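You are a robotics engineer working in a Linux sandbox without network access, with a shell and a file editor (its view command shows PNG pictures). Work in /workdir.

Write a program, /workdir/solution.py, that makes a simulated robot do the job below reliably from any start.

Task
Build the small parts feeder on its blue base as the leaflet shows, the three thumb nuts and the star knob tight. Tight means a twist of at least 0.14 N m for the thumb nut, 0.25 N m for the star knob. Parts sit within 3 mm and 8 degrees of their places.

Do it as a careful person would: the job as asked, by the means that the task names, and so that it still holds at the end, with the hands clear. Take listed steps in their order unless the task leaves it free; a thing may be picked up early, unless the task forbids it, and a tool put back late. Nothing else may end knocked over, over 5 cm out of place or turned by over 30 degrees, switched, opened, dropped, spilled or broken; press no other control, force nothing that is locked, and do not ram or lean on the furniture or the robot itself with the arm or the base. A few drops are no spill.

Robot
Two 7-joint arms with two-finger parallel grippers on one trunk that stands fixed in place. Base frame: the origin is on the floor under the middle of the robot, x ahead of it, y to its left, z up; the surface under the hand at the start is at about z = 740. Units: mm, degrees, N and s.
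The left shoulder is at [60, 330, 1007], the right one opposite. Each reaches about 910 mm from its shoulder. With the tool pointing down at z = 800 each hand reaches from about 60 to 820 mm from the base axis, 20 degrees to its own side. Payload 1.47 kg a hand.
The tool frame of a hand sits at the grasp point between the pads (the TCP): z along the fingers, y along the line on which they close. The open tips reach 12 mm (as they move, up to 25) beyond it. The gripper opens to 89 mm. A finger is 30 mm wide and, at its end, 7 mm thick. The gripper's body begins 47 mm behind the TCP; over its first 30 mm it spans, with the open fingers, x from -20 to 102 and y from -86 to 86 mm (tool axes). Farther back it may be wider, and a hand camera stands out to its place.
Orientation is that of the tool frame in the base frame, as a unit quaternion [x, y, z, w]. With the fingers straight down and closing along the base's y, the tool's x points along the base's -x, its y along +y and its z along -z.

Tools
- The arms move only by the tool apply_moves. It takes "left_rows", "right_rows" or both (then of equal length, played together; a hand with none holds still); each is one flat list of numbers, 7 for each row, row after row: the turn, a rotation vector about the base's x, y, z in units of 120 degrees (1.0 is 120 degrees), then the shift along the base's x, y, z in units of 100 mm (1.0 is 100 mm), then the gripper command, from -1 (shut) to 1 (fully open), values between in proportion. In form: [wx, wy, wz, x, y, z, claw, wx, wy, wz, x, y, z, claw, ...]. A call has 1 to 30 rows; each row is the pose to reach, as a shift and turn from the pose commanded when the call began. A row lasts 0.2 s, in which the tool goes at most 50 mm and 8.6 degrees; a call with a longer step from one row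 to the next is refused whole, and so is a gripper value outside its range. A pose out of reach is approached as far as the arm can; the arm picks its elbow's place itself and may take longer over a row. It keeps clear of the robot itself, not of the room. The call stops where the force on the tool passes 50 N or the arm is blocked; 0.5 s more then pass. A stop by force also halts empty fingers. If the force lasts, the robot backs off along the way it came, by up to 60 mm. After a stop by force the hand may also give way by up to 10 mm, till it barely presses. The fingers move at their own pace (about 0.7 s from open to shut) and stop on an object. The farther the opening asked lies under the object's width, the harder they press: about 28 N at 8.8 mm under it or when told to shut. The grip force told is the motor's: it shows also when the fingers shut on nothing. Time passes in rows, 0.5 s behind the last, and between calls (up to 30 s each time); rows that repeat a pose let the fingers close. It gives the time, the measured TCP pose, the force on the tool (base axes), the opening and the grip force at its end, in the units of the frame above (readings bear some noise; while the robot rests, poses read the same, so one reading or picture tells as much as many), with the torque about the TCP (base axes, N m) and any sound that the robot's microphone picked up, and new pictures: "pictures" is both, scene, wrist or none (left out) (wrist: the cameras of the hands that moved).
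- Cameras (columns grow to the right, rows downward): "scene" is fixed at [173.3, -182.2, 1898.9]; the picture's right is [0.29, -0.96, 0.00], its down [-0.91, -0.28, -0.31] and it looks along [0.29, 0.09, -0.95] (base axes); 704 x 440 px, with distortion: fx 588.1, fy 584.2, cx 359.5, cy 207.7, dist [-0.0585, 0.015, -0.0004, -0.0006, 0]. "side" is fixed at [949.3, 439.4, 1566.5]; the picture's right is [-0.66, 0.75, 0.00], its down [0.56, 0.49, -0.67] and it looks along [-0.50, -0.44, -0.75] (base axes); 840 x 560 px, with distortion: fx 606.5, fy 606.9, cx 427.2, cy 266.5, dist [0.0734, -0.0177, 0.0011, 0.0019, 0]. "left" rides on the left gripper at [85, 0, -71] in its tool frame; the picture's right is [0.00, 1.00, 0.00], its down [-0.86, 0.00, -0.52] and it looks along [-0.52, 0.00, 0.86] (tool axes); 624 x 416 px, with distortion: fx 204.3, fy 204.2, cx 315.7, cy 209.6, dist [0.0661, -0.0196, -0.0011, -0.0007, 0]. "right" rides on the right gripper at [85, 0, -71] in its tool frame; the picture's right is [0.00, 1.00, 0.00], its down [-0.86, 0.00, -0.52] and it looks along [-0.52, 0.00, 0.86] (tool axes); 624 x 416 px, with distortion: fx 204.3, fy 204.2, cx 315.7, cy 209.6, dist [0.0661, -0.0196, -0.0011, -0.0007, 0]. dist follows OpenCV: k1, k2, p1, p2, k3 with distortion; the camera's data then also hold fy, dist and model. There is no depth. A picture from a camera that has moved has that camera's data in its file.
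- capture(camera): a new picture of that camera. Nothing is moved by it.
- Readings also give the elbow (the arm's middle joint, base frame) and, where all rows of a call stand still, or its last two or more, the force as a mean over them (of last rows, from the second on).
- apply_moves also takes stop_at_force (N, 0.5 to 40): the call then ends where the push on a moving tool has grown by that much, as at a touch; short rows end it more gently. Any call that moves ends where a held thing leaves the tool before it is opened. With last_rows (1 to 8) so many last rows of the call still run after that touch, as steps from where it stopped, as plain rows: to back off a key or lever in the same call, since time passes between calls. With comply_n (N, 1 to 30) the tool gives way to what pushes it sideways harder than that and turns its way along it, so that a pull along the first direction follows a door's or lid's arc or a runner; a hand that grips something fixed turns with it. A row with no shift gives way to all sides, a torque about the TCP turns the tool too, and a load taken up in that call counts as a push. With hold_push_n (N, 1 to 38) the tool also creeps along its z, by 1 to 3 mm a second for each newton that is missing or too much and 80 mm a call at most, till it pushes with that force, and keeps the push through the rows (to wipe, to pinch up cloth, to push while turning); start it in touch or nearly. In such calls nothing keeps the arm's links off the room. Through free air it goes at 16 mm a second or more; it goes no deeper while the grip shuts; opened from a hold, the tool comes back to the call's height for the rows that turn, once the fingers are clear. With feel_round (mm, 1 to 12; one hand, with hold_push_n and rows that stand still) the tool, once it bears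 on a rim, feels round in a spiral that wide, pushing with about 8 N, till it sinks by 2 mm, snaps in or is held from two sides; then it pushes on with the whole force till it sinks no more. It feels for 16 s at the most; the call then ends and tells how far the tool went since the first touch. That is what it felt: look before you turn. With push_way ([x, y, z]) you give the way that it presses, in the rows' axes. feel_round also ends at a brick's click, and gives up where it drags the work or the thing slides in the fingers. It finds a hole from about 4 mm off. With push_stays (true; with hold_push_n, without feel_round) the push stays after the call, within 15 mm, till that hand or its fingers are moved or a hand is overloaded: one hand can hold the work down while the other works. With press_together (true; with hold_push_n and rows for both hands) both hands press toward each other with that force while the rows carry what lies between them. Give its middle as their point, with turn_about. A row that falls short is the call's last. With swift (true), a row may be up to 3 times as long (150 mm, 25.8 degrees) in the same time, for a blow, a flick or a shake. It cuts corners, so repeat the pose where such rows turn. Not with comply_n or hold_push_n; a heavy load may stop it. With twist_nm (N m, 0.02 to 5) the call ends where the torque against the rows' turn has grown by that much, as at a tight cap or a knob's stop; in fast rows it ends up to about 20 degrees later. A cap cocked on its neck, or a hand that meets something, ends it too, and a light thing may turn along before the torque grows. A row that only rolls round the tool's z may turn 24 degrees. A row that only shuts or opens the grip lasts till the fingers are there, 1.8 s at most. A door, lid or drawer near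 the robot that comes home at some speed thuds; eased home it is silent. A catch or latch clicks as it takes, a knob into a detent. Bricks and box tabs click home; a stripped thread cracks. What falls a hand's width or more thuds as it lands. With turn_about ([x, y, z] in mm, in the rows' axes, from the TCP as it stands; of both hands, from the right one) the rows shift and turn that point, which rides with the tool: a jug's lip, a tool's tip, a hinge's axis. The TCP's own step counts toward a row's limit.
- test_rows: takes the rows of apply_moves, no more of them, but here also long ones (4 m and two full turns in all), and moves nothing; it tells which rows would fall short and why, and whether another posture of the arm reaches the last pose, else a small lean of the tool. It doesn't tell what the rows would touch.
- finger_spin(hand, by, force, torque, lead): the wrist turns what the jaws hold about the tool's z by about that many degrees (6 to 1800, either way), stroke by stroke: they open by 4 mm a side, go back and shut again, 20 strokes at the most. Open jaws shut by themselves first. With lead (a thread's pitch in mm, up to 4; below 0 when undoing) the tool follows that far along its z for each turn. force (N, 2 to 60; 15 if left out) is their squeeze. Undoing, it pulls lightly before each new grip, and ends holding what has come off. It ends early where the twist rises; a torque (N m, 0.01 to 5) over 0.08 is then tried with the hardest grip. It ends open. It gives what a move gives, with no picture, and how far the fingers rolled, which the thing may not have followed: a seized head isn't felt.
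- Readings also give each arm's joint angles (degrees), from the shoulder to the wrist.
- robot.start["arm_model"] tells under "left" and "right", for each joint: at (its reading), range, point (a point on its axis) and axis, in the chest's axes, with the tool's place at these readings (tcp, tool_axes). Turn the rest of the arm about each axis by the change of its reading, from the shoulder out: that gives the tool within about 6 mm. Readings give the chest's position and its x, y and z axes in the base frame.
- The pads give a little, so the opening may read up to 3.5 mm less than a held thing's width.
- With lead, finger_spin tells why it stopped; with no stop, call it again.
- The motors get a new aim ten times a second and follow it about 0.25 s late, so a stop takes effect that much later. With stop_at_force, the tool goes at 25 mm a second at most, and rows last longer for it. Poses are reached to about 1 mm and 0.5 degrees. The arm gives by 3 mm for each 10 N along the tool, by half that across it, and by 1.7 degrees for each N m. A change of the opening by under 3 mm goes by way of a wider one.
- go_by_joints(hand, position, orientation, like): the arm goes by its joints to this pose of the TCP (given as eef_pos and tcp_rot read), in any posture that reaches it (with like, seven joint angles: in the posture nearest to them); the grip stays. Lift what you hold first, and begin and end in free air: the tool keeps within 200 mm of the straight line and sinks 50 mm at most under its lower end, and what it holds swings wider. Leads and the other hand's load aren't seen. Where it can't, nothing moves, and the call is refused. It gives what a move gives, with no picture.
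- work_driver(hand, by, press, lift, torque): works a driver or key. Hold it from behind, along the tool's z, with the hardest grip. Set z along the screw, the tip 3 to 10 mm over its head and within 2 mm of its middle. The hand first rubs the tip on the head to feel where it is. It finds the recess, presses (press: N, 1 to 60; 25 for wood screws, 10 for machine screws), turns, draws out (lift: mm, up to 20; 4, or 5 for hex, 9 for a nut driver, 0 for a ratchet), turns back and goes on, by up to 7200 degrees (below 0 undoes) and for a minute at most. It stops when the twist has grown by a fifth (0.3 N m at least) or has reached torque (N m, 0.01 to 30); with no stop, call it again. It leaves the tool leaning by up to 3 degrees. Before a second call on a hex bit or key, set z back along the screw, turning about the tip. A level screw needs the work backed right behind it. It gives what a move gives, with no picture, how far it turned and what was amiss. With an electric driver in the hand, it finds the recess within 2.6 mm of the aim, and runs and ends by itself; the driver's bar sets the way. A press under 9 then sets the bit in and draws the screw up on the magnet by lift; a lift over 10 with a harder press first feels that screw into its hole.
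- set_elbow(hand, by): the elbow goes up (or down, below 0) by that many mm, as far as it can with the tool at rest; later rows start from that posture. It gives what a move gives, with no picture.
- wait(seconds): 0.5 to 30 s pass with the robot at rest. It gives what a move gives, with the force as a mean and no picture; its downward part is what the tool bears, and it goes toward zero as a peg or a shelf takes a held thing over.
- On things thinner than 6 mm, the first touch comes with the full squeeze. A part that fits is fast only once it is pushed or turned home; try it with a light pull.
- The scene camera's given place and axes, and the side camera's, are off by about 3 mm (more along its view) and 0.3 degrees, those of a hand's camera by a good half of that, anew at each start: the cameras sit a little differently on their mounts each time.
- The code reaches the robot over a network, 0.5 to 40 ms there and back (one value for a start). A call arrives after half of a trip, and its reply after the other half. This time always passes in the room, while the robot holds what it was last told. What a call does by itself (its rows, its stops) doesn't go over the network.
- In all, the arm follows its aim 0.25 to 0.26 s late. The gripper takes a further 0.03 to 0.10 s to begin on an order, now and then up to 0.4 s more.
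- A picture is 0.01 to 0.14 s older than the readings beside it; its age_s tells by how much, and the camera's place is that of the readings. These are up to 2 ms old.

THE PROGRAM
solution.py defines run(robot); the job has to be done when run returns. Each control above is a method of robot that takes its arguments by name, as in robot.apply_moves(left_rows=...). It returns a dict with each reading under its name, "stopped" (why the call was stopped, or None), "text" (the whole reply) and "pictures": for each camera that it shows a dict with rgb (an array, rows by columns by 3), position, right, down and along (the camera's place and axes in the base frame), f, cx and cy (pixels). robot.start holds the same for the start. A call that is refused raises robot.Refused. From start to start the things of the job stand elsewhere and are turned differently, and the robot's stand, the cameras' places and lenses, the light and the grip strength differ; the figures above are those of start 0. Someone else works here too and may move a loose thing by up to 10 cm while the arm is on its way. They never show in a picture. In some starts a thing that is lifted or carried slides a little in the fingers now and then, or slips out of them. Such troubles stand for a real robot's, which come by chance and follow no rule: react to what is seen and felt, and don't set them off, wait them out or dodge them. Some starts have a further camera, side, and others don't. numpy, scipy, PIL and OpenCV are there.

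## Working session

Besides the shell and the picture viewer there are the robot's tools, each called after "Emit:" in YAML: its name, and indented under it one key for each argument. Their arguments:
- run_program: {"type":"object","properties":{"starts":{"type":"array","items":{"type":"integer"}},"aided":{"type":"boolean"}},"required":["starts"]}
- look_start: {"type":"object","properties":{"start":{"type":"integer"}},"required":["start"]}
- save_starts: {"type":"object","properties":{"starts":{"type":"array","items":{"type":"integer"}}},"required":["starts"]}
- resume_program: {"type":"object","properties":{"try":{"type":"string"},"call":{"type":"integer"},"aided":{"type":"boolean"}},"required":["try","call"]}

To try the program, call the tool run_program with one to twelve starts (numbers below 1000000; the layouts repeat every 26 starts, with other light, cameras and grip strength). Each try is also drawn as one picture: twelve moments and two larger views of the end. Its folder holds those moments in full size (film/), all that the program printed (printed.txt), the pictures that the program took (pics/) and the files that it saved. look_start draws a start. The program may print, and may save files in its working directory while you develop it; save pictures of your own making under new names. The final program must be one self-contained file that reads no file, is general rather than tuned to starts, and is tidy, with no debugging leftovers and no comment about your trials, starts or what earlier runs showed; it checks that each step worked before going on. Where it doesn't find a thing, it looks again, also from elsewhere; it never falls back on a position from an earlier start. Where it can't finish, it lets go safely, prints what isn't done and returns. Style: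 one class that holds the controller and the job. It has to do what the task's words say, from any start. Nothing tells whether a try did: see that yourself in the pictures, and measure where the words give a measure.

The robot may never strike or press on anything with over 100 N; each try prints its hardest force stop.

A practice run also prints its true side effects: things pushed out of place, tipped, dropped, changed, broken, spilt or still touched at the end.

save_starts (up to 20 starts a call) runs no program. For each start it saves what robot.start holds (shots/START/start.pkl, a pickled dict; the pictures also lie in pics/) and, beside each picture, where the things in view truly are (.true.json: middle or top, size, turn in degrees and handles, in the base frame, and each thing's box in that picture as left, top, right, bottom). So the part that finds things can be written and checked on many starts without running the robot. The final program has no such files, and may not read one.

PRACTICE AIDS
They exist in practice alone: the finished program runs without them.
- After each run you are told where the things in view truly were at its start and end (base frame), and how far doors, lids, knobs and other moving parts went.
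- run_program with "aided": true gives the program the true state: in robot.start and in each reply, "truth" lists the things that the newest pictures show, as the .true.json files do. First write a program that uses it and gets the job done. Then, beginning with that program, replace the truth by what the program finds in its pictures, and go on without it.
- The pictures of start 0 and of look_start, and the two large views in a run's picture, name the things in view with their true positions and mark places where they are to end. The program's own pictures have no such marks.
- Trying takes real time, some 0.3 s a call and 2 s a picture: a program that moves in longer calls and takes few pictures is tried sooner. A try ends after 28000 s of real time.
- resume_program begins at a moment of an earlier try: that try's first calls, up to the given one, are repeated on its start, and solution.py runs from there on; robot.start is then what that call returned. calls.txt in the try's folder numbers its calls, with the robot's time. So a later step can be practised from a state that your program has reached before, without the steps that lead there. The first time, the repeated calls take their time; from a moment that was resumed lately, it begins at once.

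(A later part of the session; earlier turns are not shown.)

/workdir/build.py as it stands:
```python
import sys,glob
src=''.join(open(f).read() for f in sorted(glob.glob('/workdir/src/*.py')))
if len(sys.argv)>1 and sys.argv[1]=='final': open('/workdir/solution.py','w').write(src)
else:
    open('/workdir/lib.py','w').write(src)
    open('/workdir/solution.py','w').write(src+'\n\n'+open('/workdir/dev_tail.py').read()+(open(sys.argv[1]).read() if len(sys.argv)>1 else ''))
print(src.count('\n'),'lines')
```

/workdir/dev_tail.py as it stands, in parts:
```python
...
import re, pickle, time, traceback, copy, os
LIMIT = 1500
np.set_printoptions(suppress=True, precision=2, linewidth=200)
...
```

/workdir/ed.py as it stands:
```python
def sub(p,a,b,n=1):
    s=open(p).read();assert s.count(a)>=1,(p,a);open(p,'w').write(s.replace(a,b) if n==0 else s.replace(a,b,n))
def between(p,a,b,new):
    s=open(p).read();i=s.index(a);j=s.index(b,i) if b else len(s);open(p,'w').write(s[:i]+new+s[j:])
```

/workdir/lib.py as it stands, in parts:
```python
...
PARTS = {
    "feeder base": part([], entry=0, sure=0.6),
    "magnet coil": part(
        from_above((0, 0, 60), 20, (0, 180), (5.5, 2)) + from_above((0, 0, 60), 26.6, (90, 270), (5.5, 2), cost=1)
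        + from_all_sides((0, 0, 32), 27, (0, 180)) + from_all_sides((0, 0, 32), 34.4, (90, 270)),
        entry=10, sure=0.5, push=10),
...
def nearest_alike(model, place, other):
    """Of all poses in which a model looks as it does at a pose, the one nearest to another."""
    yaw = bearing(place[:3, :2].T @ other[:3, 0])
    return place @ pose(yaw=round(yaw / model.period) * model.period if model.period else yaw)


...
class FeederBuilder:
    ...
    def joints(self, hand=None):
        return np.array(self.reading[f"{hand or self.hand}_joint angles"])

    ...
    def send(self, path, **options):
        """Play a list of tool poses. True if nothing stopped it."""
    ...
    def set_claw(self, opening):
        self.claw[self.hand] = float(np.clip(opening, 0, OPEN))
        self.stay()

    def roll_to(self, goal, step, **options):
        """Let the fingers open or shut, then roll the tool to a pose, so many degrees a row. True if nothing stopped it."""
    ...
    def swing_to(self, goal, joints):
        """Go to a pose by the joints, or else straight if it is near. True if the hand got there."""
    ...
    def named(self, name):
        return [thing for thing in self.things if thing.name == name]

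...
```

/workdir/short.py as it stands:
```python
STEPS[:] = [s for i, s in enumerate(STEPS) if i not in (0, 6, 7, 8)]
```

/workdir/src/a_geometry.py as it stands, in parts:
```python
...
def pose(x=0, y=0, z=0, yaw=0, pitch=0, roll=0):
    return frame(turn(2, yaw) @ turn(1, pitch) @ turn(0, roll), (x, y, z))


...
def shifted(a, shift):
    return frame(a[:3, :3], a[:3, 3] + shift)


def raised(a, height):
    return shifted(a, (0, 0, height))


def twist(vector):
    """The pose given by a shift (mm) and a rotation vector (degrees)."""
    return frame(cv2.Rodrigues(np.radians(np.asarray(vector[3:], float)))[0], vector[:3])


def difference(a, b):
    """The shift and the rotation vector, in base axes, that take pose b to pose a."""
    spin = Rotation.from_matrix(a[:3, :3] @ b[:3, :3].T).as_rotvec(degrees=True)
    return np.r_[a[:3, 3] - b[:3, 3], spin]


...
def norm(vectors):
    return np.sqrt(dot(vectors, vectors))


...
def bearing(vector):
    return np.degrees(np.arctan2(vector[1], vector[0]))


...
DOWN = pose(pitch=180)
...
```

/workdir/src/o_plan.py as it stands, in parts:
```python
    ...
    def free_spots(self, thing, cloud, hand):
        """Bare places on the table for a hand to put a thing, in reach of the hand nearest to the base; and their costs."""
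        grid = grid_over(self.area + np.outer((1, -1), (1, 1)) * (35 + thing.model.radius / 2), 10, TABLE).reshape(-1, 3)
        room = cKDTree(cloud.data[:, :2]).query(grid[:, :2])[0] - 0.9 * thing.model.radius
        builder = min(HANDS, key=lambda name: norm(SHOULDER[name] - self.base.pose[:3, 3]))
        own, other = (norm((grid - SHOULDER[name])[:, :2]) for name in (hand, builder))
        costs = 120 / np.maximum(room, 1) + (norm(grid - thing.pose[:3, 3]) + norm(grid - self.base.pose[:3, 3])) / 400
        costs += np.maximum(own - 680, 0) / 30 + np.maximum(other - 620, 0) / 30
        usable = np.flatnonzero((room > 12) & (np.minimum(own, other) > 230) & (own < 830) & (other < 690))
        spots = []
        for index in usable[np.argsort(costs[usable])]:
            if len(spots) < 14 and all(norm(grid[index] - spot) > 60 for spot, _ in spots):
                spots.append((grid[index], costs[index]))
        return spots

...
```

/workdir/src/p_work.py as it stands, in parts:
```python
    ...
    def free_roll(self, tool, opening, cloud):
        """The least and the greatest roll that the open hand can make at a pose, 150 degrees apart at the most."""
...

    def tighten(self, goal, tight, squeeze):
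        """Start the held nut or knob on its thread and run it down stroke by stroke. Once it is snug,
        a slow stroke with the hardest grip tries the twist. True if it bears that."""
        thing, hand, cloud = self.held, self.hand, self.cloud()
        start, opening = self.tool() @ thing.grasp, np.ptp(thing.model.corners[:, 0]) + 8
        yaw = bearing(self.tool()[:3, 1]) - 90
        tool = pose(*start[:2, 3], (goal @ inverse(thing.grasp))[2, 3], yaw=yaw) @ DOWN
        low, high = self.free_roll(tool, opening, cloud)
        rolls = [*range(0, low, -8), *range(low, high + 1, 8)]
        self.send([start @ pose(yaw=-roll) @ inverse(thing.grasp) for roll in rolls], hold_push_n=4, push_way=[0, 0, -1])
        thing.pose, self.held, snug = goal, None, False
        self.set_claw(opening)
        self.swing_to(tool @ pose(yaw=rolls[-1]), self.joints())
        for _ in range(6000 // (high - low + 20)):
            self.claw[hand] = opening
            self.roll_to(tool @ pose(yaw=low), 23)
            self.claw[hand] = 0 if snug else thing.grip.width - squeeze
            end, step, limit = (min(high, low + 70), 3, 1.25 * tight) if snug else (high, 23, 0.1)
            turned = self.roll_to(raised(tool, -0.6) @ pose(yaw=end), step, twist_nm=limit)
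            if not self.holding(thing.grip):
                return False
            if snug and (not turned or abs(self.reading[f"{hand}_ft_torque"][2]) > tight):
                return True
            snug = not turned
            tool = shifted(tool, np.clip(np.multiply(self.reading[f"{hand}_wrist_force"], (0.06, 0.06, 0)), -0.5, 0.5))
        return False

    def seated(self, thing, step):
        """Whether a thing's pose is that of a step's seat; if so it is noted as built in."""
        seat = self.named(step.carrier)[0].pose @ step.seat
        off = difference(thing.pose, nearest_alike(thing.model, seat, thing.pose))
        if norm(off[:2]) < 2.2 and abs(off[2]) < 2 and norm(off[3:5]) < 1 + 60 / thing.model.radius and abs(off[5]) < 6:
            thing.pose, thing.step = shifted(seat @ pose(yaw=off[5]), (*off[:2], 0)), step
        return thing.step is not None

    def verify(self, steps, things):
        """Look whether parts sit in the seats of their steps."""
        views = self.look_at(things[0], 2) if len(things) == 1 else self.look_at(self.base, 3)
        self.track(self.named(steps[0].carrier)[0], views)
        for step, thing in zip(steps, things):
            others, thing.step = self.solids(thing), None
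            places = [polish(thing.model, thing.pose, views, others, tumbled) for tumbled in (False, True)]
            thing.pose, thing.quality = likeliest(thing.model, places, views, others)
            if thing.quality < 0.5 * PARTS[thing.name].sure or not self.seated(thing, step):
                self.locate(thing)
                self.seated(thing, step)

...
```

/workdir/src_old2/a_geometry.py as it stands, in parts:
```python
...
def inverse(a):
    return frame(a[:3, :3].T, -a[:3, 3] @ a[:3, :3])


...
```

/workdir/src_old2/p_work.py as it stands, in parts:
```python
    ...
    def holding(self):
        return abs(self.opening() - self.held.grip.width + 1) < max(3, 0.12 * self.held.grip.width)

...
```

```bash
cd /workdir && cat > /tmp/e.py <<'EOF'
from ed import *
p='src/p_work.py'
between(p,'    def tighten(','    def verify(','''    def tighten(self, goal, tight, squeeze):
        """Start the held nut or knob on its thread and run it down stroke by stroke. Once it is snug, slow strokes with
        the hardest grip draw it tight; while the fingers slip, less margin is asked of each. True if it bears the twist."""
        thing, hand, cloud = self.held, self.hand, self.cloud()
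        start, opening = self.tool() @ thing.grasp, np.ptp(thing.model.corners[:, 0]) + 8
        yaw = bearing(self.tool()[:3, 1]) - 90
        tool = pose(*start[:2, 3], (goal @ inverse(thing.grasp))[2, 3], yaw=yaw) @ DOWN
        low, high = self.free_roll(tool, opening, cloud)

        def stroke(closed, end, step, limit):
            self.claw[hand] = opening
            self.roll_to(tool @ pose(yaw=low), 23)
            self.claw[hand] = closed
            turned = self.roll_to(raised(tool, -0.6) @ pose(yaw=end), step, twist_nm=limit)
            tool[:2, 3] += np.clip(np.multiply(self.reading[f"{hand}_wrist_force"][:2], 0.06), -0.5, 0.5)
            return not turned and self.holding(thing.grip)

        rolls = [*range(0, low, -8), *range(low, high + 1, 8)]
        self.send([start @ pose(yaw=-roll) @ inverse(thing.grasp) for roll in rolls], hold_push_n=4, push_way=[0, 0, -1])
        thing.pose, self.held, rounds = goal, None, 0
        self.set_claw(opening)
        self.swing_to(tool @ pose(yaw=rolls[-1]), self.joints())
        for _ in range(6000 // (high - low + 20)):
            if stroke(thing.grip.width - squeeze, high, 23, 0.1):
                rounds += 1
                if any(stroke(0, min(high, low + 70), 4, margin * tight) for margin in (1.4, 1.3, 1.2, 1.12, 1.05)):
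                    return True
            if rounds == 3 or not self.holding(thing.grip):
                break
        return False

    def seated(self, thing, step):
        """Whether a thing's pose is that of a step's seat; if so it is noted as built in."""
        seat = self.named(step.carrier)[0].pose @ step.seat
        off = difference(thing.pose, nearest_alike(thing.model, seat, thing.pose))
        square = norm(off[3:5]) < 1 + 60 / thing.model.radius and (abs(off[5]) < 6 or PARTS[thing.name].thread)
        if square and norm(off[:2]) < 2.2 and abs(off[2]) < 2:
            thing.pose, thing.step = shifted(seat @ pose(yaw=off[5]), (*off[:2], 0)), step
        return thing.step is not None

''')
sub('src/o_plan.py','np.minimum(own, other) > 230','np.minimum(own, other) > 280')
sub('dev_tail.py','LIMIT = 1500','LIMIT = 1700')
EOF
python3 /tmp/e.py && python3 build.py short.py && cat mock.py | head -60 && cat src/a_geometry.py | sed -n 150,359p
```

```text
1962 lines
# kinematic mock: exercises control flow and planning with perfect vision.  python3 mock.py START...
import sys,pickle,time,traceback,os
src=open('/workdir/solution.py').read()
os.makedirs('/tmp/mock',exist_ok=True)
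G={'__name__':'sol'};exec(compile(src,'solution.py','exec'),G);globals().update({k:v for k,v in G.items() if not k.startswith('__')})
class Ref(Exception): pass
class Mock:
    Refused=Ref
    def __init__(s):
        s.T={h:PARK[h].copy() for h in HANDS};s.q={h:posture(h,PARK[h]) for h in HANDS};s.o=dict.fromkeys(HANDS,89.);s.t=0;s.n=0
        s.start=dict(s.rep(),pictures=dict.fromkeys(HANDS+('scene',)))
    def rep(s,why=None):
        r=dict(t=s.t,stopped=why,text='');s.n+=1
        for h in HANDS: r.update({h+'_eef_pos':s.T[h][:3,3].round(1).tolist(),h+'_tcp_rot':Rotation.from_matrix(s.T[h][:3,:3]).as_quat(),h+'_joint angles':s.q[h],h+'_opening':s.o[h],h+'_wrist_force':[0,0,0],h+'_ft_torque':[0,0,0],h+'_grip_force':0})
        return r
    def apply_moves(s,left_rows=None,right_rows=None,**k):
        h='left' if left_rows else 'right';R=np.reshape(left_rows or right_rows,(-1,7));T0=s.T[h];prev=T0
        assert len(R)<=30 and np.abs(R[:,6]).max()<=1
        for r in R:
            T=frame(Rotation.from_rotvec(r[:3]*120,degrees=True).as_matrix()@T0[:3,:3],T0[:3,3]+r[3:6]*100)
            d=difference(T,prev);assert norm(d[:3])<=50 and norm(d[3:])<=(24 if norm(d[:3])<1e-6 else 8.6),d
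            s.t+=max(.2,norm(d[:3])/25*('stop_at_force' in k));prev=T
        s.T[h]=T;s.t+=.5;Q=postures(h,T)
        if len(Q): s.q[h]=Q[(np.abs(Q-s.q[h]).max(1)+10*strain(Q)).argmin()]
        else: print('   unreachable row',brief(T))
        s.o[h]=(R[-1,6]+1)/2*89
        if s.o[h]<CUR.get('w',0)-3: s.o[h]=CUR['w']
        if 'twist_nm' in k:
            s.k=getattr(s,'k',0)+1
            if s.k%5>2: return s.rep('twist')
        return s.rep()
    def go_by_joints(s,hand,position,orientation,like):
        s.T[hand]=frame(Rotation.from_quat(orientation).as_matrix(),position);s.t+=np.abs(s.q[hand]-like).max()/52+1;s.q[hand]=np.array(like);return s.rep()
    def finger_spin(s,hand,**k):
        s.t+=150;s.o[hand]+=8;return s.rep('the twist at the wrist rose to the torque asked for')
    def wait(s,seconds): s.t+=seconds;return s.rep()
    def __getattr__(s,n): raise AttributeError(n)
def settled(t,P):
    P=P.copy();tl=lean(P)
    if P[2,3]<TABLE+60 and not CUR['b'].on_feeder(Record(pose=P,model=t.model)):
        want=0 if tl<30 else 90 if tl<150 else 180
        if abs(tl-want)>1 and t.name in('thumb nut','centre cone','star knob') or tl<30: P=pose(*P[:3,3])@frame(swing(P[:3,2],unit(P[:3,2]*(1,1,0)) if want==90 else (0,0,1-want/90))@P[:3,:3],(0,0,0))
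        P=raised(P,TABLE-lowest(t.model,P))
    return P
F=FeederBuilder
def picture(b,cam): return Record(pose=b.tool(cam if cam in HANDS else None)@HAND_CAMERA,covers=[],camera=cam)
F.picture=picture;G['develop']=lambda v,t:v
G['refine']=lambda m,st,*a,**k:st
G['judge']=lambda *a,**k:np.array([1.,1.])
G['polish']=lambda m,p,*a:p
G['rate']=lambda m,p,*a:np.zeros(len(p))
G['likeliest']=lambda m,p,*a:(p[0],1.5)
def find_at(m,spot,views,others,last=None):
    t=min((t for t in CUR['b'].things if t.model is m),key=lambda t:norm(apply(t.pose,anchor_of(m))-spot));return t.pose,1.5
G['find_at']=find_at
_pick=F.pick
def pick(b,t,m): CUR['w']=m.grip.width;return _pick(b,t,m)
F.pick=pick
_sd=F.set_down
def set_down(b,*m):
        return []
    middle = points.mean(0)
    centres = np.array([s.place[:3, 3] for s in solids]) - middle
    share = np.clip(centres @ (eye - middle) / norm(eye - middle) ** 2, 0, 1)
    room = norm(centres - np.outer(share, eye - middle)) - (1 - 0.8 * share) * norm(points - middle).max()
    return [s for s, left in zip(solids, room) if left < s.reach]


def hidden(solids, points, eye, shrink=0.25):
    """Which points the solids hide from the eye."""
    result, rays = np.zeros(len(points), bool), (points - eye).T + 1e-7
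    for s in near_line(solids, points, eye):
        start, way = apply(s.back, eye)[:, None], s.back[:3, :3] @ rays
        if s.kind == "box":
            middle, half = -start / way, (s.size[:, None] - shrink) / np.abs(way)
            result |= np.maximum((middle - half).max(0), 0) < np.minimum((middle + half).min(0), 1)
        else:
            inner, outer, half, top = s.size
            middle, half = -start[2] / way[2], (half - shrink) / np.abs(way[2])
            enter, leave = np.maximum(middle - half, 0), np.minimum(middle + half, 1)
            a, b, c = way[0] ** 2 + way[1] ** 2, start[:2, 0] @ way[:2], (start[:2] ** 2).sum()
            near, first, last = ((a * t + 2 * b) * t + c for t in (np.minimum(np.maximum(-b / a, enter), leave), enter, leave))
            result |= ((enter < leave) & (near < (min(outer, top) - shrink) ** 2)
                       & (np.maximum(first, last) > (inner + shrink) ** 2 * (inner > 0)))
    return result


def outline(s):
    """The edges of a solid as lines of points."""
    if s.kind == "ring":
        inner, outer, half, top = s.size
        circles = [(outer, -half), (top, half)] + [(inner, -half), (inner, half)] * int(inner > 0)
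        return [polygon(r, z, place=s.place) for r, z in circles]
    x, y, z = s.size
    uprights = [apply(s.place, [(i, j, -z), (i, j, z)]) for i in (-x, x) for j in (-y, y)]
    return [rectangle(x, y, -z, s.place), rectangle(x, y, z, s.place)] + uprights


def middles(low, high, step):
    """Evenly spread values between two bounds, about a step apart, and their true spacing."""
    count = max(1, round((high - low) / step))
    return low + (np.arange(count) + 0.5) * (high - low) / count, (high - low) / count


def skin(s, step):
    """Rows of point, outward normal and area that cover a solid's surface."""
    rows = []
    if s.kind == "box":
        for k, side in itertools.product(range(3), (-1, 1)):
            i, j = (k + 1) % 3, (k + 2) % 3
            (us, du), (vs, dv) = (middles(-s.size[n], s.size[n], step) for n in (i, j))
            face = np.zeros((len(us) * len(vs), 7))
            face[:, [i, j]] = list(itertools.product(us, vs))
            face[:, k], face[:, 3 + k], face[:, 6] = side * s.size[k], side, du * dv
            rows.append(face)
    else:
        inner, outer, half, top = s.size
        profile = np.array([(inner, -half), (outer, -half), (top, half), (inner, half), (inner, -half)])
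        for a, b in zip(profile[:4 if inner else 3], profile[1:]):
            along = unit(b - a)
            lengths, width = middles(0, norm(b - a), step)
            for r, z in a + lengths[:, None] * along:
                angle, arc = middles(0, 2 * np.pi, min(step / r, 1))
                c, n, one = np.cos(angle), np.sin(angle), np.ones(len(angle))
                rows.append(np.c_[r * c, r * n, z * one, along[1] * c, along[1] * n,
                                  -along[0] * one, r * arc * width * one])
    rows = np.vstack(rows)
    return np.c_[apply(s.place, rows[:, :3]), rows[:, 3:6] @ s.place[:3, :3].T, rows[:, 6]]


def edge_rows(line, step, normal=(0, 0, 0), sideways=(0, 0, 0)):
    """Rows of point, direction and length along a line, and two vectors that tell when it is a silhouette."""
    rows = []
    for a, b in zip(line[:-1], line[1:]):
        lengths, length = middles(0, norm(b - a), step)
        rows += [(*(a + unit(b - a) * t), *unit(b - a), length, *normal, *sideways) for t in lengths]
    return rows


def flank_rows(s, step):
    """Edge rows for the lines along a ring's outer wall, any of which may become its silhouette."""
    _, outer, half, top = s.size
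    rows, count = [], int(12 + outer)
    for yaw in np.arange(count) * 360 / count:
        place = s.place @ pose(yaw=yaw)
        normal = place[:3, :3] @ (1, 0, (outer - top) / (2 * half))
        rows += edge_rows(apply(place, [(outer, 0, -half), (top, 0, half)]), step, normal,
                          place[:3, 1] * np.tan(np.pi / count))
    return rows


def shape(solids, lines=(), step=2.5, period=360, mark=None, holes=(), rests=(0,)):
    """A model: its solids, points on its edges and on its surface, the angle about z after which it looks
    the same (None for fixtures, which face the robot), the material by which it is spotted, the poses and
    radii of its dark holes, and the pitches at which it may rest on a level surface."""
    drawn = [s for s in solids if s.drawn]
    edges = [row for line in [*lines, *(line for s in drawn for line in outline(s))] for row in edge_rows(line, step)]
    edges = np.array(edges + [row for s in drawn if s.kind == "ring" for row in flank_rows(s, step)])
    edges = edges[distance(solids, edges[:, :3]) > -0.3]
    skins = [skin(s, step * 1.3) for s in solids]
    material = np.concatenate([[MATERIALS.index(s.material)] * len(rows) for s, rows in zip(solids, skins)])
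    surface = np.c_[np.vstack(skins), material]
    surface = surface[distance(solids, surface[:, :3] + 0.3 * surface[:, 3:6]) > 0]
    corners = np.vstack([line for s in solids for line in outline(s)])
    centre = (corners.min(0) + corners.max(0)) / 2
    cloud = np.vstack([surface[:, :3], edges[norm(edges[:, 7:10]) == 0, :3], corners])
    return Record(solids=solids, edges=edges, surface=surface, cloud=cloud, corners=corners, centre=centre,
                  radius=norm(corners - centre).max(), period=period, mark=mark, holes=holes, rests=rests, aspects=None)


def unhidden(model, rows, eye, blockers, place):
    """The rows of a model whose points an eye (in the model's frame) sees past the model and the blockers."""
    rows = rows[~hidden(model.solids, rows[:, :3], eye)]
    return rows[~hidden(blockers, apply(place, rows[:, :3]), apply(place, eye))]


def seen_edges(model, eye, blockers=(), place=pose()):
    edges, way = model.edges, eye - model.edges[:, :3]
    return unhidden(model, edges[np.abs(dot(way, edges[:, 7:10])) <= np.abs(dot(way, edges[:, 10:]))], eye, blockers, place)


def seen_surface(model, eye, blockers=(), place=pose()):
    surface = model.surface
    return unhidden(model, surface[dot(eye - surface[:, :3], surface[:, 3:6]) > 0], eye, blockers, place)


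# ---------------------------------------------------------------- the parts

# Each material's mean colour features, the lower triangle of their spread, and its share of a picture.
COLOURS = {
    "teal": (-0.55, -0.78, 0.29, 0.26, 0.16, 0.18, -0.02, -0.023, 0.025, 5),
    "yellow": (-0.17, 0.12, -0.75, 0.24, 0.04, 0.05, 0, -0.17, 0.15, 0.5),
    "black": (-1.25, -0.5, 0.16, 0.36, 0.12, 0.11, -0.01, -0.045, 0.04, 2),
    "copper": (-0.88, 0.43, -0.56, 0.2, 0, 0.1, 0.05, -0.16, 0.07, 0.5),
    "steel": (-0.13, -0.2, 0.16, 0.34, 0.125, 0.065, -0.012, -0.032, 0.027, 4),
    "olive": (-0.4, -0.16, -0.34, 0.29, 0.1, 0.04, -0.01, -0.013, 0.06, 0.5),
    "brass": (-0.22, 0.09, -0.31, 0.25, 0.02, 0.055, 0.035, -0.06, 0.055, 0.5),
    "pale": (-0.12, -0.125, 0.105, 0.22, 0.06, 0.032, 0, -0.011, 0.016, 12),
    "white": (0.28, -0.04, 0.11, 0.15, 0.015, 0.018, 0, -0.005, 0.016, 1),
    "paper": (0.15, -0.045, 0.105, 0.2, 0.04, 0.02, 0, -0.005, 0.017, 3),
    "green": (-0.46, -1.0, -0.27, 0.26, 0.08, 0.28, 0.02, 0.07, 0.045, 0.5),
    "blue": (-0.6, -0.88, 0.53, 0.27, 0.05, 0.28, 0, -0.08, 0.045, 0.5),
    "table": (-0.06, -0.025, 0, 0.22, 0.06, 0.022, 0, -0.003, 0.016, 40),
}
MATERIALS = list(COLOURS)
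DOWN = pose(pitch=180)
THIRDS = [pose(yaw=a) for a in (0, 120, 240)]
POCKETS = [third @ pose(y=54) for third in THIRDS]
STUD = pose(x=7.2)
LUGS = {name: pose(yaw=a) @ pose(x=95) for name, a in (("light gate", 305), ("air jet", 235), ("track wiper", 180))}
LEAVES = pose(x=-1.5, z=34.6, pitch=20.5)
OUTLET = pose(yaw=10.5)
SHAPES = {
    "feeder base": shape(
        [ring(0, 86, (8, 22.9), "teal"), ring(0, 77.8, (22.9, 33.5), "teal"),
         box(19.6, (-92.7, -85), (8.5, 21.5), "yellow"), ring(0, 70, (0, 8), "black", drawn=False)],
        [rectangle(23.2, 19.3, 33.5)] + [rectangle(17.1, 12.1, 33.5, p) for p in POCKETS], step=5),
    "magnet coil": shape(
        [box(21.7, 17.7, (0, 12.3), "black"), box(17.2, 13.2, (12.3, 52), "copper"),
         box(19, 16, (52, 53.4), "black"), box(13, 10, (53.4, 65.7), "black")], step=3.5, period=180, mark="copper"),
    "spring pack": shape(
        [box(15.9, 10.9, (0, 16), "steel"), box(9.8, 10.9, (56.2, 70), "steel", STUD),
         ring(0, 2.9, (70, 88.8), "steel", STUD), box((2, 3.6), 10.1, 25, "olive", LEAVES),
         box((-3.6, -2), 10.1, 25, "olive", LEAVES)], step=3.5, mark="olive"),
    "drive plate": shape(
        [ring(0, 71.6, (0, 7), "steel"), ring(0, 21, (7, 34.1), "steel"),
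         ring(0, 12, (34.1, 38.3), "steel", drawn=False), ring(0, 4.9, (38.3, 74.5), "steel")],
        [polygon(14, 38.3, 6)] + [polygon(3.4, 7, place=p @ STUD) for p in POCKETS], step=5, period=120,
        holes=[(raised(p @ STUD, 7), 3.4) for p in POCKETS]),
    "thumb nut": shape(
        [ring(3, 9.55, (3.9, 14.8), "brass"), ring(3, 5.6, (0, 3.9), "brass")], step=1.8, period=0, mark="brass",
        holes=[(pose(z=14.8), 3), (DOWN, 3)], rests=(0, 43, 90, 180)),
    "drive cover": shape([ring(79.2, 82, (0, 87.8), "pale")], step=6, period=0),
    "feeder bowl": shape(
        [ring(77.8, 81, (0, 44.1), "steel", drawn=False), ring(13.5, 77.8, (0, 4.2), "steel", drawn=False),
         box((79, 113), 8.3, (34.5, 43.5), "steel", OUTLET)]
        + [box((-15, 10), 9, (21, 23.7), "steel", lug) for lug in LUGS.values()]
        + [box(4, 4, (23.7, 36.2), "steel", lug) for lug in LUGS.values()]
        + [box(2.5, 2.5, (36.2, 40), "steel", lug, drawn=False) for lug in LUGS.values()]
        + [box((66, 78), 14, (0, 4 + (a - 50) / 11), "steel", pose(yaw=a), drawn=False) for a in range(60, 380, 20)],
        [polygon(77.8, 44.1), polygon(81, 44.1), polygon(81, 0), polygon(14.4, 4.2, 6)]
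        + [rectangle(2.5, 2.5, 40, lug) for lug in LUGS.values()], step=5),
    "centre cone": shape(
        [ring(0, 27.1, (0, 9.3), "white"), ring(5.3, 27.1, (9.3, 18), "white", top=14.6)], step=3, period=0, mark="white",
        rests=(0, 90, 145, 180)),
    "clamp washer": shape([ring(5.7, 13.9, (0, 3), "steel")], step=2, period=0),
    "star knob": shape(
        [ring(0, 9.6, (0, 17.3), "black"), ring(0, 15.5, (17.3, 29.3), "black", drawn=False)]
        + [ring(0, 6.8, (17.3, 29.3), "black", pose(yaw=a) @ pose(x=14)) for a in range(0, 360, 60)], period=60, mark="black"),
    "track wiper": shape(
        [box(9, 9, (0, 34), "green"), box((9, 27), 7, (26.3, 29), "steel"),
         box((25.4, 27), 7, (10, 26.3), "steel")], [rectangle(5.2, 5.2, 0)], mark="green"),
    "air jet": shape(
        [box(9, 9, (0, 34), "blue"), ring(0, 1.5, (0, 14.5), "copper", pose(9, 0, 28.1, pitch=90)),
         ring(0, 1.5, (0, 8.5), "copper", pose(23, -0.4, 28.1, yaw=-75, pitch=137))], [rectangle(5.2, 5.2, 0)], mark="blue"),
    "light gate": shape(
        [box(9, 9, (0, 34), "yellow"), box((9, 34.2), 4.4, (26.2, 33), "yellow"),
         box((30.6, 34.2), 4.4, (15.3, 26.2), "yellow")], [rectangle(5.2, 5.2, 0)], mark="yellow"),
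    "holders": shape(
        [box(40, (-40, 390), (0, 8), "pale"), box((74, 296.5), (-30, 45), (0, 8), "pale"),
         ring(0, 8, (8, 16), "pale", drawn=False), ring(0, 4.5, (16, 20), "pale", drawn=False)]
        + [box(x, y, (8, 13.5), "pale", pose(y=middle), drawn=False) for middle in (228, 290.5, 353)
           for x, y in (((-16.5, -12.5), 21.5), ((12.5, 16.5), 21.5), (12.5, (-21.5, -17.5)), (12.5, (17.5, 21.5)))]
        + [ring(0, 2.4, (8, 13), "pale", pose(y=y), drawn=False) for y in (56, 108, 160)]
        + [box(3.6, 3.6, (8, 15), "pale", pose(x=x), drawn=False) for x in (114, 184, 254)],
        step=6, period=None),
    "leaflet": shape(
        [box((0, 2), 211, (0, 301), "paper", pose(z=6, pitch=30)), box((3, 170), 211, (0, 5), "paper", drawn=False)],
        step=12, period=None),
}
```

```bash
cd /workdir && export OMP_NUM_THREADS=1 OPENBLAS_NUM_THREADS=1 && python3 build.py && (timeout 500 python3 mock.py 27 | tail -5); tail -12 /tmp/mock/trace.txt | cut -c1-180; python3 build.py short.py
```

```text
1962 lines
27 t 804 calls 580 cpu 75 rests 2 failed 0 open 0
1962 lines
tail: cannot open '/tmp/mock/trace.txt' for reading: No such file or directory
```

Emit:
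run_program:
  starts: [4,6,8,25,11,12,3,5]
  aided: true

```text
start 4: the program ran to its end; ended at 906 s after 608 calls; force stops 0; side effects: none; picture: runs/014_start4/film.png
truly, at the start (base frame, mm): feeder base middle [456.0, -130.0, 757.0], turned -90.0 degrees; magnet coil middle [592.0, -79.0, 773.0], turned -77.0 degrees; spring pack middle [259.0, -80.0, 792.0], turned -96.0 degrees; spring pack middle [485.0, 54.0, 784.0], turned -45.0 degrees; spring pack middle [347.0, -260.0, 784.0], turned 86.0 degrees; drive plate middle [342.0, 200.0, 777.0], turned -69.0 degrees; drive cover middle [610.0, 224.0, 784.0], turned -106.0 degrees; small feeder bowl middle [448.0, -543.0, 762.0], turned 96.0 degrees; centre cone middle [620.0, -247.0, 749.0], turned 97.0 degrees; clamp washer middle [292.0, -305.0, 758.0], turned -90.0 degrees; track wiper middle [610.0, -148.0, 757.0], turned 177.0 degrees; air jet middle [470.0, -301.0, 765.0], turned 127.0 degrees; light gate middle [547.0, 68.0, 757.0], turned 16.0 degrees; thumb nut middle [230.0, 68.0, 747.0], turned -129.0 degrees; thumb nut middle [368.0, -394.0, 747.0], turned -73.0 degrees; thumb nut middle [299.0, -208.0, 755.0], turned -81.0 degrees
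truly, at the end (base frame, mm): feeder base middle [457.0, -130.0, 757.0], turned -90.0 degrees; magnet coil middle [592.0, -79.0, 773.0], turned -77.0 degrees; spring pack middle [434.0, -83.0, 808.0], turned 30.0 degrees; spring pack middle [514.0, -130.0, 808.0], turned -91.0 degrees; spring pack middle [433.0, -177.0, 808.0], turned 150.0 degrees; drive plate middle [460.0, -130.0, 871.0], turned -90.0 degrees; drive cover middle [610.0, 224.0, 784.0], turned -106.0 degrees; small feeder bowl middle [455.0, -133.0, 890.0], turned -91.0 degrees; centre cone middle [461.0, -129.0, 881.0], turned 137.0 degrees; clamp washer middle [460.0, -130.0, 891.0], turned -75.0 degrees; track wiper middle [463.0, -44.0, 909.0], turned 89.0 degrees; air jet middle [391.0, -78.0, 909.0], turned 144.0 degrees; light gate middle [392.0, -176.0, 909.0], turned -146.0 degrees; thumb nut middle [230.0, 68.0, 747.0], turned -129.0 degrees; thumb nut middle [368.0, -394.0, 747.0], turned -73.0 degrees; thumb nut middle [514.0, -137.0, 848.0], turned -91.0 degrees
t 906.2 cpu 182 MB 356

start 6: the program ran to its end; ended at 1006 s after 686 calls; force stops 0; side effects: none; picture: runs/014_start6/film.png
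truly, at the start (base frame, mm): feeder base middle [500.0, -130.0, 757.0], turned -89.0 degrees; magnet coil middle [610.0, 109.0, 773.0], turned -46.0 degrees; spring pack middle [538.0, 128.0, 784.0], turned 33.0 degrees; spring pack middle [281.0, -43.0, 784.0], turned -109.0 degrees; spring pack middle [308.0, -184.0, 792.0], turned -96.0 degrees; drive plate middle [430.0, 258.0, 777.0], turned -9.0 degrees; drive cover middle [625.0, 265.0, 784.0], turned 92.0 degrees; small feeder bowl middle [527.0, -528.0, 762.0], turned -119.0 degrees; centre cone middle [520.0, 57.0, 749.0], turned 60.0 degrees; clamp washer middle [342.0, -305.0, 758.0], turned -90.0 degrees; track wiper middle [337.0, -382.0, 749.0], turned 23.0 degrees; air jet middle [499.0, -310.0, 765.0], turned -38.0 degrees; light gate middle [424.0, -290.0, 765.0], turned -5.0 degrees; thumb nut middle [321.0, 206.0, 747.0], turned 15.0 degrees; thumb nut middle [657.0, -58.0, 747.0], turned 8.0 degrees; thumb nut middle [539.0, -11.0, 747.0], turned 108.0 degrees
truly, at the end (base frame, mm): feeder base middle [500.0, -130.0, 757.0], turned -89.0 degrees; magnet coil middle [610.0, 109.0, 773.0], turned -46.0 degrees; spring pack middle [477.0, -177.0, 808.0], turned 150.0 degrees; spring pack middle [477.0, -83.0, 808.0], turned 30.0 degrees; spring pack middle [558.0, -130.0, 808.0], turned -90.0 degrees; drive plate middle [504.0, -131.0, 871.0], turned -90.0 degrees; drive cover middle [625.0, 265.0, 784.0], turned 92.0 degrees; small feeder bowl middle [499.0, -134.0, 890.0], turned -90.0 degrees; centre cone middle [505.0, -131.0, 881.0], turned 63.0 degrees; clamp washer middle [505.0, -130.0, 891.0], turned -75.0 degrees; track wiper middle [505.0, -44.0, 909.0], turned 90.0 degrees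; air jet middle [434.0, -81.0, 909.0], turned 145.0 degrees; light gate middle [437.0, -178.0, 909.0], turned -146.0 degrees; thumb nut middle [321.0, 206.0, 747.0], turned 15.0 degrees; thumb nut middle [657.0, -58.0, 747.0], turned 8.0 degrees; thumb nut middle [558.0, -136.0, 848.0], turned 41.0 degrees
t 1005.6 cpu 200 MB 353

start 8: the program ran to its end; ended at 1227 s after 681 calls; force stops 0; side effects: none; picture: runs/014_start8/film.png
truly, at the start (base frame, mm): feeder base middle [489.0, -73.0, 757.0], turned -90.0 degrees; magnet coil middle [452.0, 68.0, 773.0], turned 3.0 degrees; spring pack middle [279.0, -132.0, 784.0], turned 90.0 degrees; spring pack middle [352.0, -121.0, 792.0], turned -70.0 degrees; spring pack middle [686.0, -76.0, 784.0], turned -88.0 degrees; drive plate middle [352.0, 279.0, 777.0], turned 177.0 degrees; drive cover middle [669.0, 246.0, 784.0], turned 88.0 degrees; small feeder bowl middle [501.0, -456.0, 762.0], turned -165.0 degrees; centre cone middle [517.0, 304.0, 749.0], turned 77.0 degrees; clamp washer middle [342.0, -255.0, 758.0], turned -90.0 degrees; track wiper middle [513.0, -178.0, 755.0], turned -99.0 degrees; air jet middle [630.0, -162.0, 757.0], turned -159.0 degrees; light gate middle [617.0, -2.0, 757.0], turned 36.0 degrees; thumb nut middle [340.0, -25.0, 755.0], turned -73.0 degrees; thumb nut middle [635.0, -107.0, 747.0], turned -168.0 degrees; thumb nut middle [515.0, 107.0, 747.0], turned 165.0 degrees
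truly, at the end (base frame, mm): feeder base middle [489.0, -73.0, 757.0], turned -90.0 degrees; magnet coil middle [452.0, 68.0, 773.0], turned 3.0 degrees; spring pack middle [447.0, -113.0, 811.0], turned 150.0 degrees; spring pack middle [464.0, -24.0, 809.0], turned 31.0 degrees; spring pack middle [523.0, -92.0, 820.0], turned -110.0 degrees; drive plate middle [467.0, -71.0, 876.0], turned 131.0 degrees; drive cover middle [669.0, 246.0, 784.0], turned 88.0 degrees; small feeder bowl middle [501.0, -456.0, 762.0], turned -165.0 degrees; centre cone middle [517.0, 304.0, 749.0], turned 77.0 degrees; clamp washer middle [342.0, -255.0, 758.0], turned -90.0 degrees; track wiper middle [327.0, -420.0, 757.0], turned -120.0 degrees; air jet middle [630.0, -162.0, 757.0], turned -159.0 degrees; light gate middle [617.0, -2.0, 757.0], turned 36.0 degrees; thumb nut middle [517.0, -96.0, 860.0], turned -147.0 degrees; thumb nut middle [552.0, -80.0, 778.0], turned 103.0 degrees; thumb nut middle [515.0, 107.0, 747.0], turned 165.0 degrees
Stopped: the thumb nut would not go in. Not done: thumb nut, feeder bowl, centre cone, clamp washer, star knob, light gate, air jet, track wiper.
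t 1227.2 cpu 733 MB 358

start 25: the program ran to its end; ended at 1212 s after 691 calls; force stops 2, the hardest at 59 N; side effects: none; picture: runs/014_start25/film.png
truly, at the start (base frame, mm): feeder base middle [550.0, -88.0, 757.0], turned -95.0 degrees; magnet coil middle [651.0, 112.0, 773.0], turned -79.0 degrees; spring pack middle [330.0, 58.0, 784.0], turned -24.0 degrees; spring pack middle [332.0, -94.0, 784.0], turned -39.0 degrees; spring pack middle [684.0, 17.0, 784.0], turned 81.0 degrees; drive plate middle [424.0, 244.0, 777.0], turned 164.0 degrees; drive cover middle [722.0, 311.0, 784.0], turned -49.0 degrees; small feeder bowl middle [602.0, -452.0, 762.0], turned -149.0 degrees; centre cone middle [565.0, 139.0, 749.0], turned -163.0 degrees; clamp washer middle [392.0, -255.0, 758.0], turned -90.0 degrees; track wiper middle [458.0, -280.0, 757.0], turned -168.0 degrees; air jet middle [689.0, -182.0, 757.0], turned -114.0 degrees; light gate middle [373.0, -327.0, 753.0], turned 110.0 degrees; thumb nut middle [473.0, -218.0, 755.0], turned 35.0 degrees; thumb nut middle [496.0, 78.0, 747.0], turned -22.0 degrees; thumb nut middle [355.0, -189.0, 755.0], turned -74.0 degrees
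truly, at the end (base frame, mm): feeder base middle [550.0, -88.0, 757.0], turned -95.0 degrees; magnet coil middle [651.0, 112.0, 773.0], turned -79.0 degrees; spring pack middle [513.0, -135.0, 814.0], turned 144.0 degrees; spring pack middle [521.0, -44.0, 811.0], turned 25.0 degrees; spring pack middle [374.0, -501.0, 784.0], turned 42.0 degrees; drive plate middle [426.0, -560.0, 810.0], turned -81.0 degrees; drive cover middle [722.0, 311.0, 784.0], turned -49.0 degrees; small feeder bowl middle [602.0, -452.0, 762.0], turned -149.0 degrees; centre cone middle [565.0, 139.0, 749.0], turned -163.0 degrees; clamp washer middle [392.0, -255.0, 758.0], turned -90.0 degrees; track wiper middle [458.0, -280.0, 757.0], turned -168.0 degrees; air jet middle [689.0, -182.0, 757.0], turned -114.0 degrees; light gate middle [373.0, -327.0, 753.0], turned 110.0 degrees; thumb nut middle [606.0, -103.0, 778.0], turned -48.0 degrees; thumb nut middle [393.0, -513.0, 818.0], turned 56.0 degrees; thumb nut middle [607.0, -83.0, 776.0], turned 140.0 degrees
Stopped: the thumb nut would not go in. Not done: thumb nut, feeder bowl, centre cone, clamp washer, star knob, light gate, air jet, track wiper.
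t 1212.4 cpu 790 MB 356

start 11: the program ran to its end; ended at 1182 s after 768 calls; force stops 0; side effects: none; picture: runs/014_start11/film.png
truly, at the start (base frame, mm): feeder base middle [457.0, -80.0, 757.0], turned -90.0 degrees; magnet coil middle [484.0, 95.0, 773.0], turned 144.0 degrees; spring pack middle [417.0, 103.0, 784.0], turned -179.0 degrees; spring pack middle [587.0, -23.0, 784.0], turned 177.0 degrees; spring pack middle [601.0, -95.0, 784.0], turned -4.0 degrees; drive plate middle [328.0, 373.0, 777.0], turned -75.0 degrees; drive cover middle [670.0, 254.0, 784.0], turned -107.0 degrees; small feeder bowl middle [421.0, -463.0, 762.0], turned 14.0 degrees; centre cone middle [328.0, 187.0, 749.0], turned 102.0 degrees; clamp washer middle [292.0, -255.0, 758.0], turned -90.0 degrees; track wiper middle [437.0, -243.0, 765.0], turned 164.0 degrees; air jet middle [255.0, -326.0, 749.0], turned -13.0 degrees; light gate middle [557.0, -245.0, 765.0], turned 124.0 degrees; thumb nut middle [354.0, -217.0, 747.0], turned -15.0 degrees; thumb nut middle [296.0, -187.0, 755.0], turned -21.0 degrees; thumb nut middle [255.0, -153.0, 755.0], turned 136.0 degrees
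truly, at the end (base frame, mm): feeder base middle [457.0, -80.0, 757.0], turned -90.0 degrees; magnet coil middle [484.0, 95.0, 773.0], turned 144.0 degrees; spring pack middle [434.0, -32.0, 808.0], turned 30.0 degrees; spring pack middle [432.0, -126.0, 808.0], turned 150.0 degrees; spring pack middle [514.0, -80.0, 808.0], turned -91.0 degrees; drive plate middle [460.0, -79.0, 871.0], turned -91.0 degrees; drive cover middle [670.0, 254.0, 784.0], turned -107.0 degrees; small feeder bowl middle [455.0, -82.0, 890.0], turned -92.0 degrees; centre cone middle [461.0, -79.0, 881.0], turned 35.0 degrees; clamp washer middle [461.0, -79.0, 891.0], turned -55.0 degrees; track wiper middle [463.0, 7.0, 909.0], turned 89.0 degrees; air jet middle [391.0, -28.0, 909.0], turned 144.0 degrees; light gate middle [392.0, -124.0, 909.0], turned -147.0 degrees; thumb nut middle [514.0, -87.0, 848.0], turned -7.0 degrees; thumb nut middle [296.0, -187.0, 755.0], turned -21.0 degrees; thumb nut middle [255.0, -153.0, 755.0], turned 136.0 degrees
t 1182.2 cpu 224 MB 367

start 12: the program ran to its end; ended at 906 s after 617 calls; force stops 0; side effects: none; picture: runs/014_start12/film.png
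truly, at the start (base frame, mm): feeder base middle [457.0, -80.0, 757.0], turned -90.0 degrees; magnet coil middle [583.0, -80.0, 773.0], turned -100.0 degrees; spring pack middle [374.0, 160.0, 784.0], turned 123.0 degrees; spring pack middle [257.0, -66.0, 792.0], turned -166.0 degrees; spring pack middle [257.0, -134.0, 792.0], turned -127.0 degrees; drive plate middle [345.0, 323.0, 778.0], turned -83.0 degrees; drive cover middle [599.0, 277.0, 784.0], turned -28.0 degrees; small feeder bowl middle [492.0, -523.0, 762.0], turned -24.0 degrees; centre cone middle [552.0, 72.0, 749.0], turned -134.0 degrees; clamp washer middle [292.0, -255.0, 758.0], turned -90.0 degrees; track wiper middle [440.0, -258.0, 765.0], turned -87.0 degrees; air jet middle [526.0, -346.0, 757.0], turned 128.0 degrees; light gate middle [583.0, -164.0, 757.0], turned 176.0 degrees; thumb nut middle [485.0, -270.0, 755.0], turned 2.0 degrees; thumb nut middle [329.0, -335.0, 747.0], turned -141.0 degrees; thumb nut middle [368.0, 62.0, 747.0], turned 162.0 degrees
truly, at the end (base frame, mm): feeder base middle [457.0, -80.0, 757.0], turned -90.0 degrees; magnet coil middle [583.0, -80.0, 773.0], turned -100.0 degrees; spring pack middle [434.0, -32.0, 808.0], turned 30.0 degrees; spring pack middle [514.0, -80.0, 808.0], turned -91.0 degrees; spring pack middle [433.0, -127.0, 808.0], turned 150.0 degrees; drive plate middle [461.0, -79.0, 871.0], turned -91.0 degrees; drive cover middle [599.0, 277.0, 784.0], turned -28.0 degrees; small feeder bowl middle [456.0, -83.0, 890.0], turned -91.0 degrees; centre cone middle [461.0, -79.0, 881.0], turned -163.0 degrees; clamp washer middle [461.0, -80.0, 891.0], turned -83.0 degrees; track wiper middle [463.0, 7.0, 909.0], turned 89.0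 degrees; air jet middle [391.0, -28.0, 909.0], turned 144.0 degrees; light gate middle [393.0, -126.0, 909.0], turned -146.0 degrees; thumb nut middle [485.0, -270.0, 755.0], turned 2.0 degrees; thumb nut middle [368.0, 62.0, 747.0], turned 162.0 degrees; star knob middle [461.0, -79.0, 908.0], turned -147.0 degrees
t 906.2 cpu 193 MB 368

start 3: the program ran to its end; ended at 1316 s after 834 calls; force stops 0; side effects: none; picture: runs/014_start3/film.png
truly, at the start (base frame, mm): feeder base middle [520.0, -13.0, 757.0], turned -93.0 degrees; magnet coil middle [674.0, 256.0, 773.0], turned -81.0 degrees; spring pack middle [696.0, 136.0, 784.0], turned 29.0 degrees; spring pack middle [552.0, 242.0, 784.0], turned 6.0 degrees; spring pack middle [429.0, 118.0, 792.0], turned 24.0 degrees; drive plate middle [410.0, 314.0, 777.0], turned 100.0 degrees; drive cover middle [698.0, 414.0, 784.0], turned -151.0 degrees; small feeder bowl middle [564.0, -414.0, 762.0], turned 15.0 degrees; centre cone middle [577.0, 136.0, 749.0], turned -96.0 degrees; clamp washer middle [392.0, -155.0, 758.0], turned -90.0 degrees; track wiper middle [424.0, -236.0, 757.0], turned 10.0 degrees; air jet middle [575.0, -248.0, 757.0], turned 70.0 degrees; light gate middle [669.0, -50.0, 757.0], turned 30.0 degrees; thumb nut middle [343.0, -15.0, 750.0], turned -112.0 degrees; thumb nut middle [350.0, -216.0, 747.0], turned 47.0 degrees; thumb nut middle [648.0, 106.0, 747.0], turned 25.0 degrees
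truly, at the end (base frame, mm): feeder base middle [520.0, -13.0, 757.0], turned -93.0 degrees; magnet coil middle [674.0, 256.0, 773.0], turned -81.0 degrees; spring pack middle [577.0, -17.0, 808.0], turned -94.0 degrees; spring pack middle [493.0, -58.0, 808.0], turned 147.0 degrees; spring pack middle [499.0, 36.0, 808.0], turned 26.0 degrees; drive plate middle [523.0, -13.0, 871.0], turned 26.0 degrees; drive cover middle [698.0, 414.0, 784.0], turned -151.0 degrees; small feeder bowl middle [518.0, -16.0, 890.0], turned -94.0 degrees; centre cone middle [523.0, -12.0, 881.0], turned -121.0 degrees; clamp washer middle [523.0, -12.0, 891.0], turned -71.0 degrees; track wiper middle [529.0, 74.0, 909.0], turned 86.0 degrees; air jet middle [456.0, 42.0, 909.0], turned 141.0 degrees; light gate middle [452.0, -55.0, 909.0], turned -149.0 degrees; thumb nut middle [343.0, -15.0, 750.0], turned -112.0 degrees; thumb nut middle [577.0, -23.0, 848.0], turned 92.0 degrees; thumb nut middle [648.0, 106.0, 747.0], turned 25.0 degrees
t 1315.7 cpu 210 MB 353

start 5: the program ran to its end; ended at 1271 s after 832 calls; force stops 0; side effects: none; picture: runs/014_start5/film.png
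truly, at the start (base frame, mm): feeder base middle [497.0, -111.0, 757.0], turned -90.0 degrees; magnet coil middle [656.0, 113.0, 773.0], turned -94.0 degrees; spring pack middle [278.0, -1.0, 784.0], turned 73.0 degrees; spring pack middle [698.0, -17.0, 784.0], turned -76.0 degrees; spring pack middle [340.0, -406.0, 756.0], turned -73.0 degrees; drive plate middle [382.0, 296.0, 777.0], turned 104.0 degrees; drive cover middle [595.0, 259.0, 784.0], turned 91.0 degrees; small feeder bowl middle [535.0, -520.0, 762.0], turned -79.0 degrees; centre cone middle [450.0, 63.0, 749.0], turned -86.0 degrees; clamp washer middle [342.0, -305.0, 758.0], turned -90.0 degrees; track wiper middle [423.0, -272.0, 765.0], turned -56.0 degrees; air jet middle [290.0, -194.0, 757.0], turned 178.0 degrees; light gate middle [631.0, -212.0, 757.0], turned -36.0 degrees; thumb nut middle [314.0, -392.0, 747.0], turned -98.0 degrees; thumb nut middle [543.0, 14.0, 747.0], turned 4.0 degrees; thumb nut middle [370.0, -39.0, 755.0], turned 62.0 degrees
truly, at the end (base frame, mm): feeder base middle [497.0, -111.0, 757.0], turned -90.0 degrees; magnet coil middle [656.0, 113.0, 773.0], turned -94.0 degrees; spring pack middle [473.0, -64.0, 808.0], turned 30.0 degrees; spring pack middle [554.0, -111.0, 808.0], turned -90.0 degrees; spring pack middle [473.0, -158.0, 808.0], turned 150.0 degrees; drive plate middle [501.0, -111.0, 871.0], turned 30.0 degrees; drive cover middle [595.0, 259.0, 784.0], turned 91.0 degrees; small feeder bowl middle [496.0, -114.0, 890.0], turned -90.0 degrees; centre cone middle [501.0, -110.0, 881.0], turned -100.0 degrees; clamp washer middle [501.0, -111.0, 891.0], turned -63.0 degrees; track wiper middle [501.0, -24.0, 909.0], turned 90.0 degrees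; air jet middle [430.0, -62.0, 909.0], turned 145.0 degrees; light gate middle [434.0, -159.0, 909.0], turned -144.0 degrees; thumb nut middle [314.0, -392.0, 747.0], turned -98.0 degrees; thumb nut middle [554.0, -117.0, 848.0], turned -37.0 degrees; thumb nut middle [370.0, -39.0, 755.0], turned 62.0 degrees
t 1271.1 cpu 212 MB 366
```

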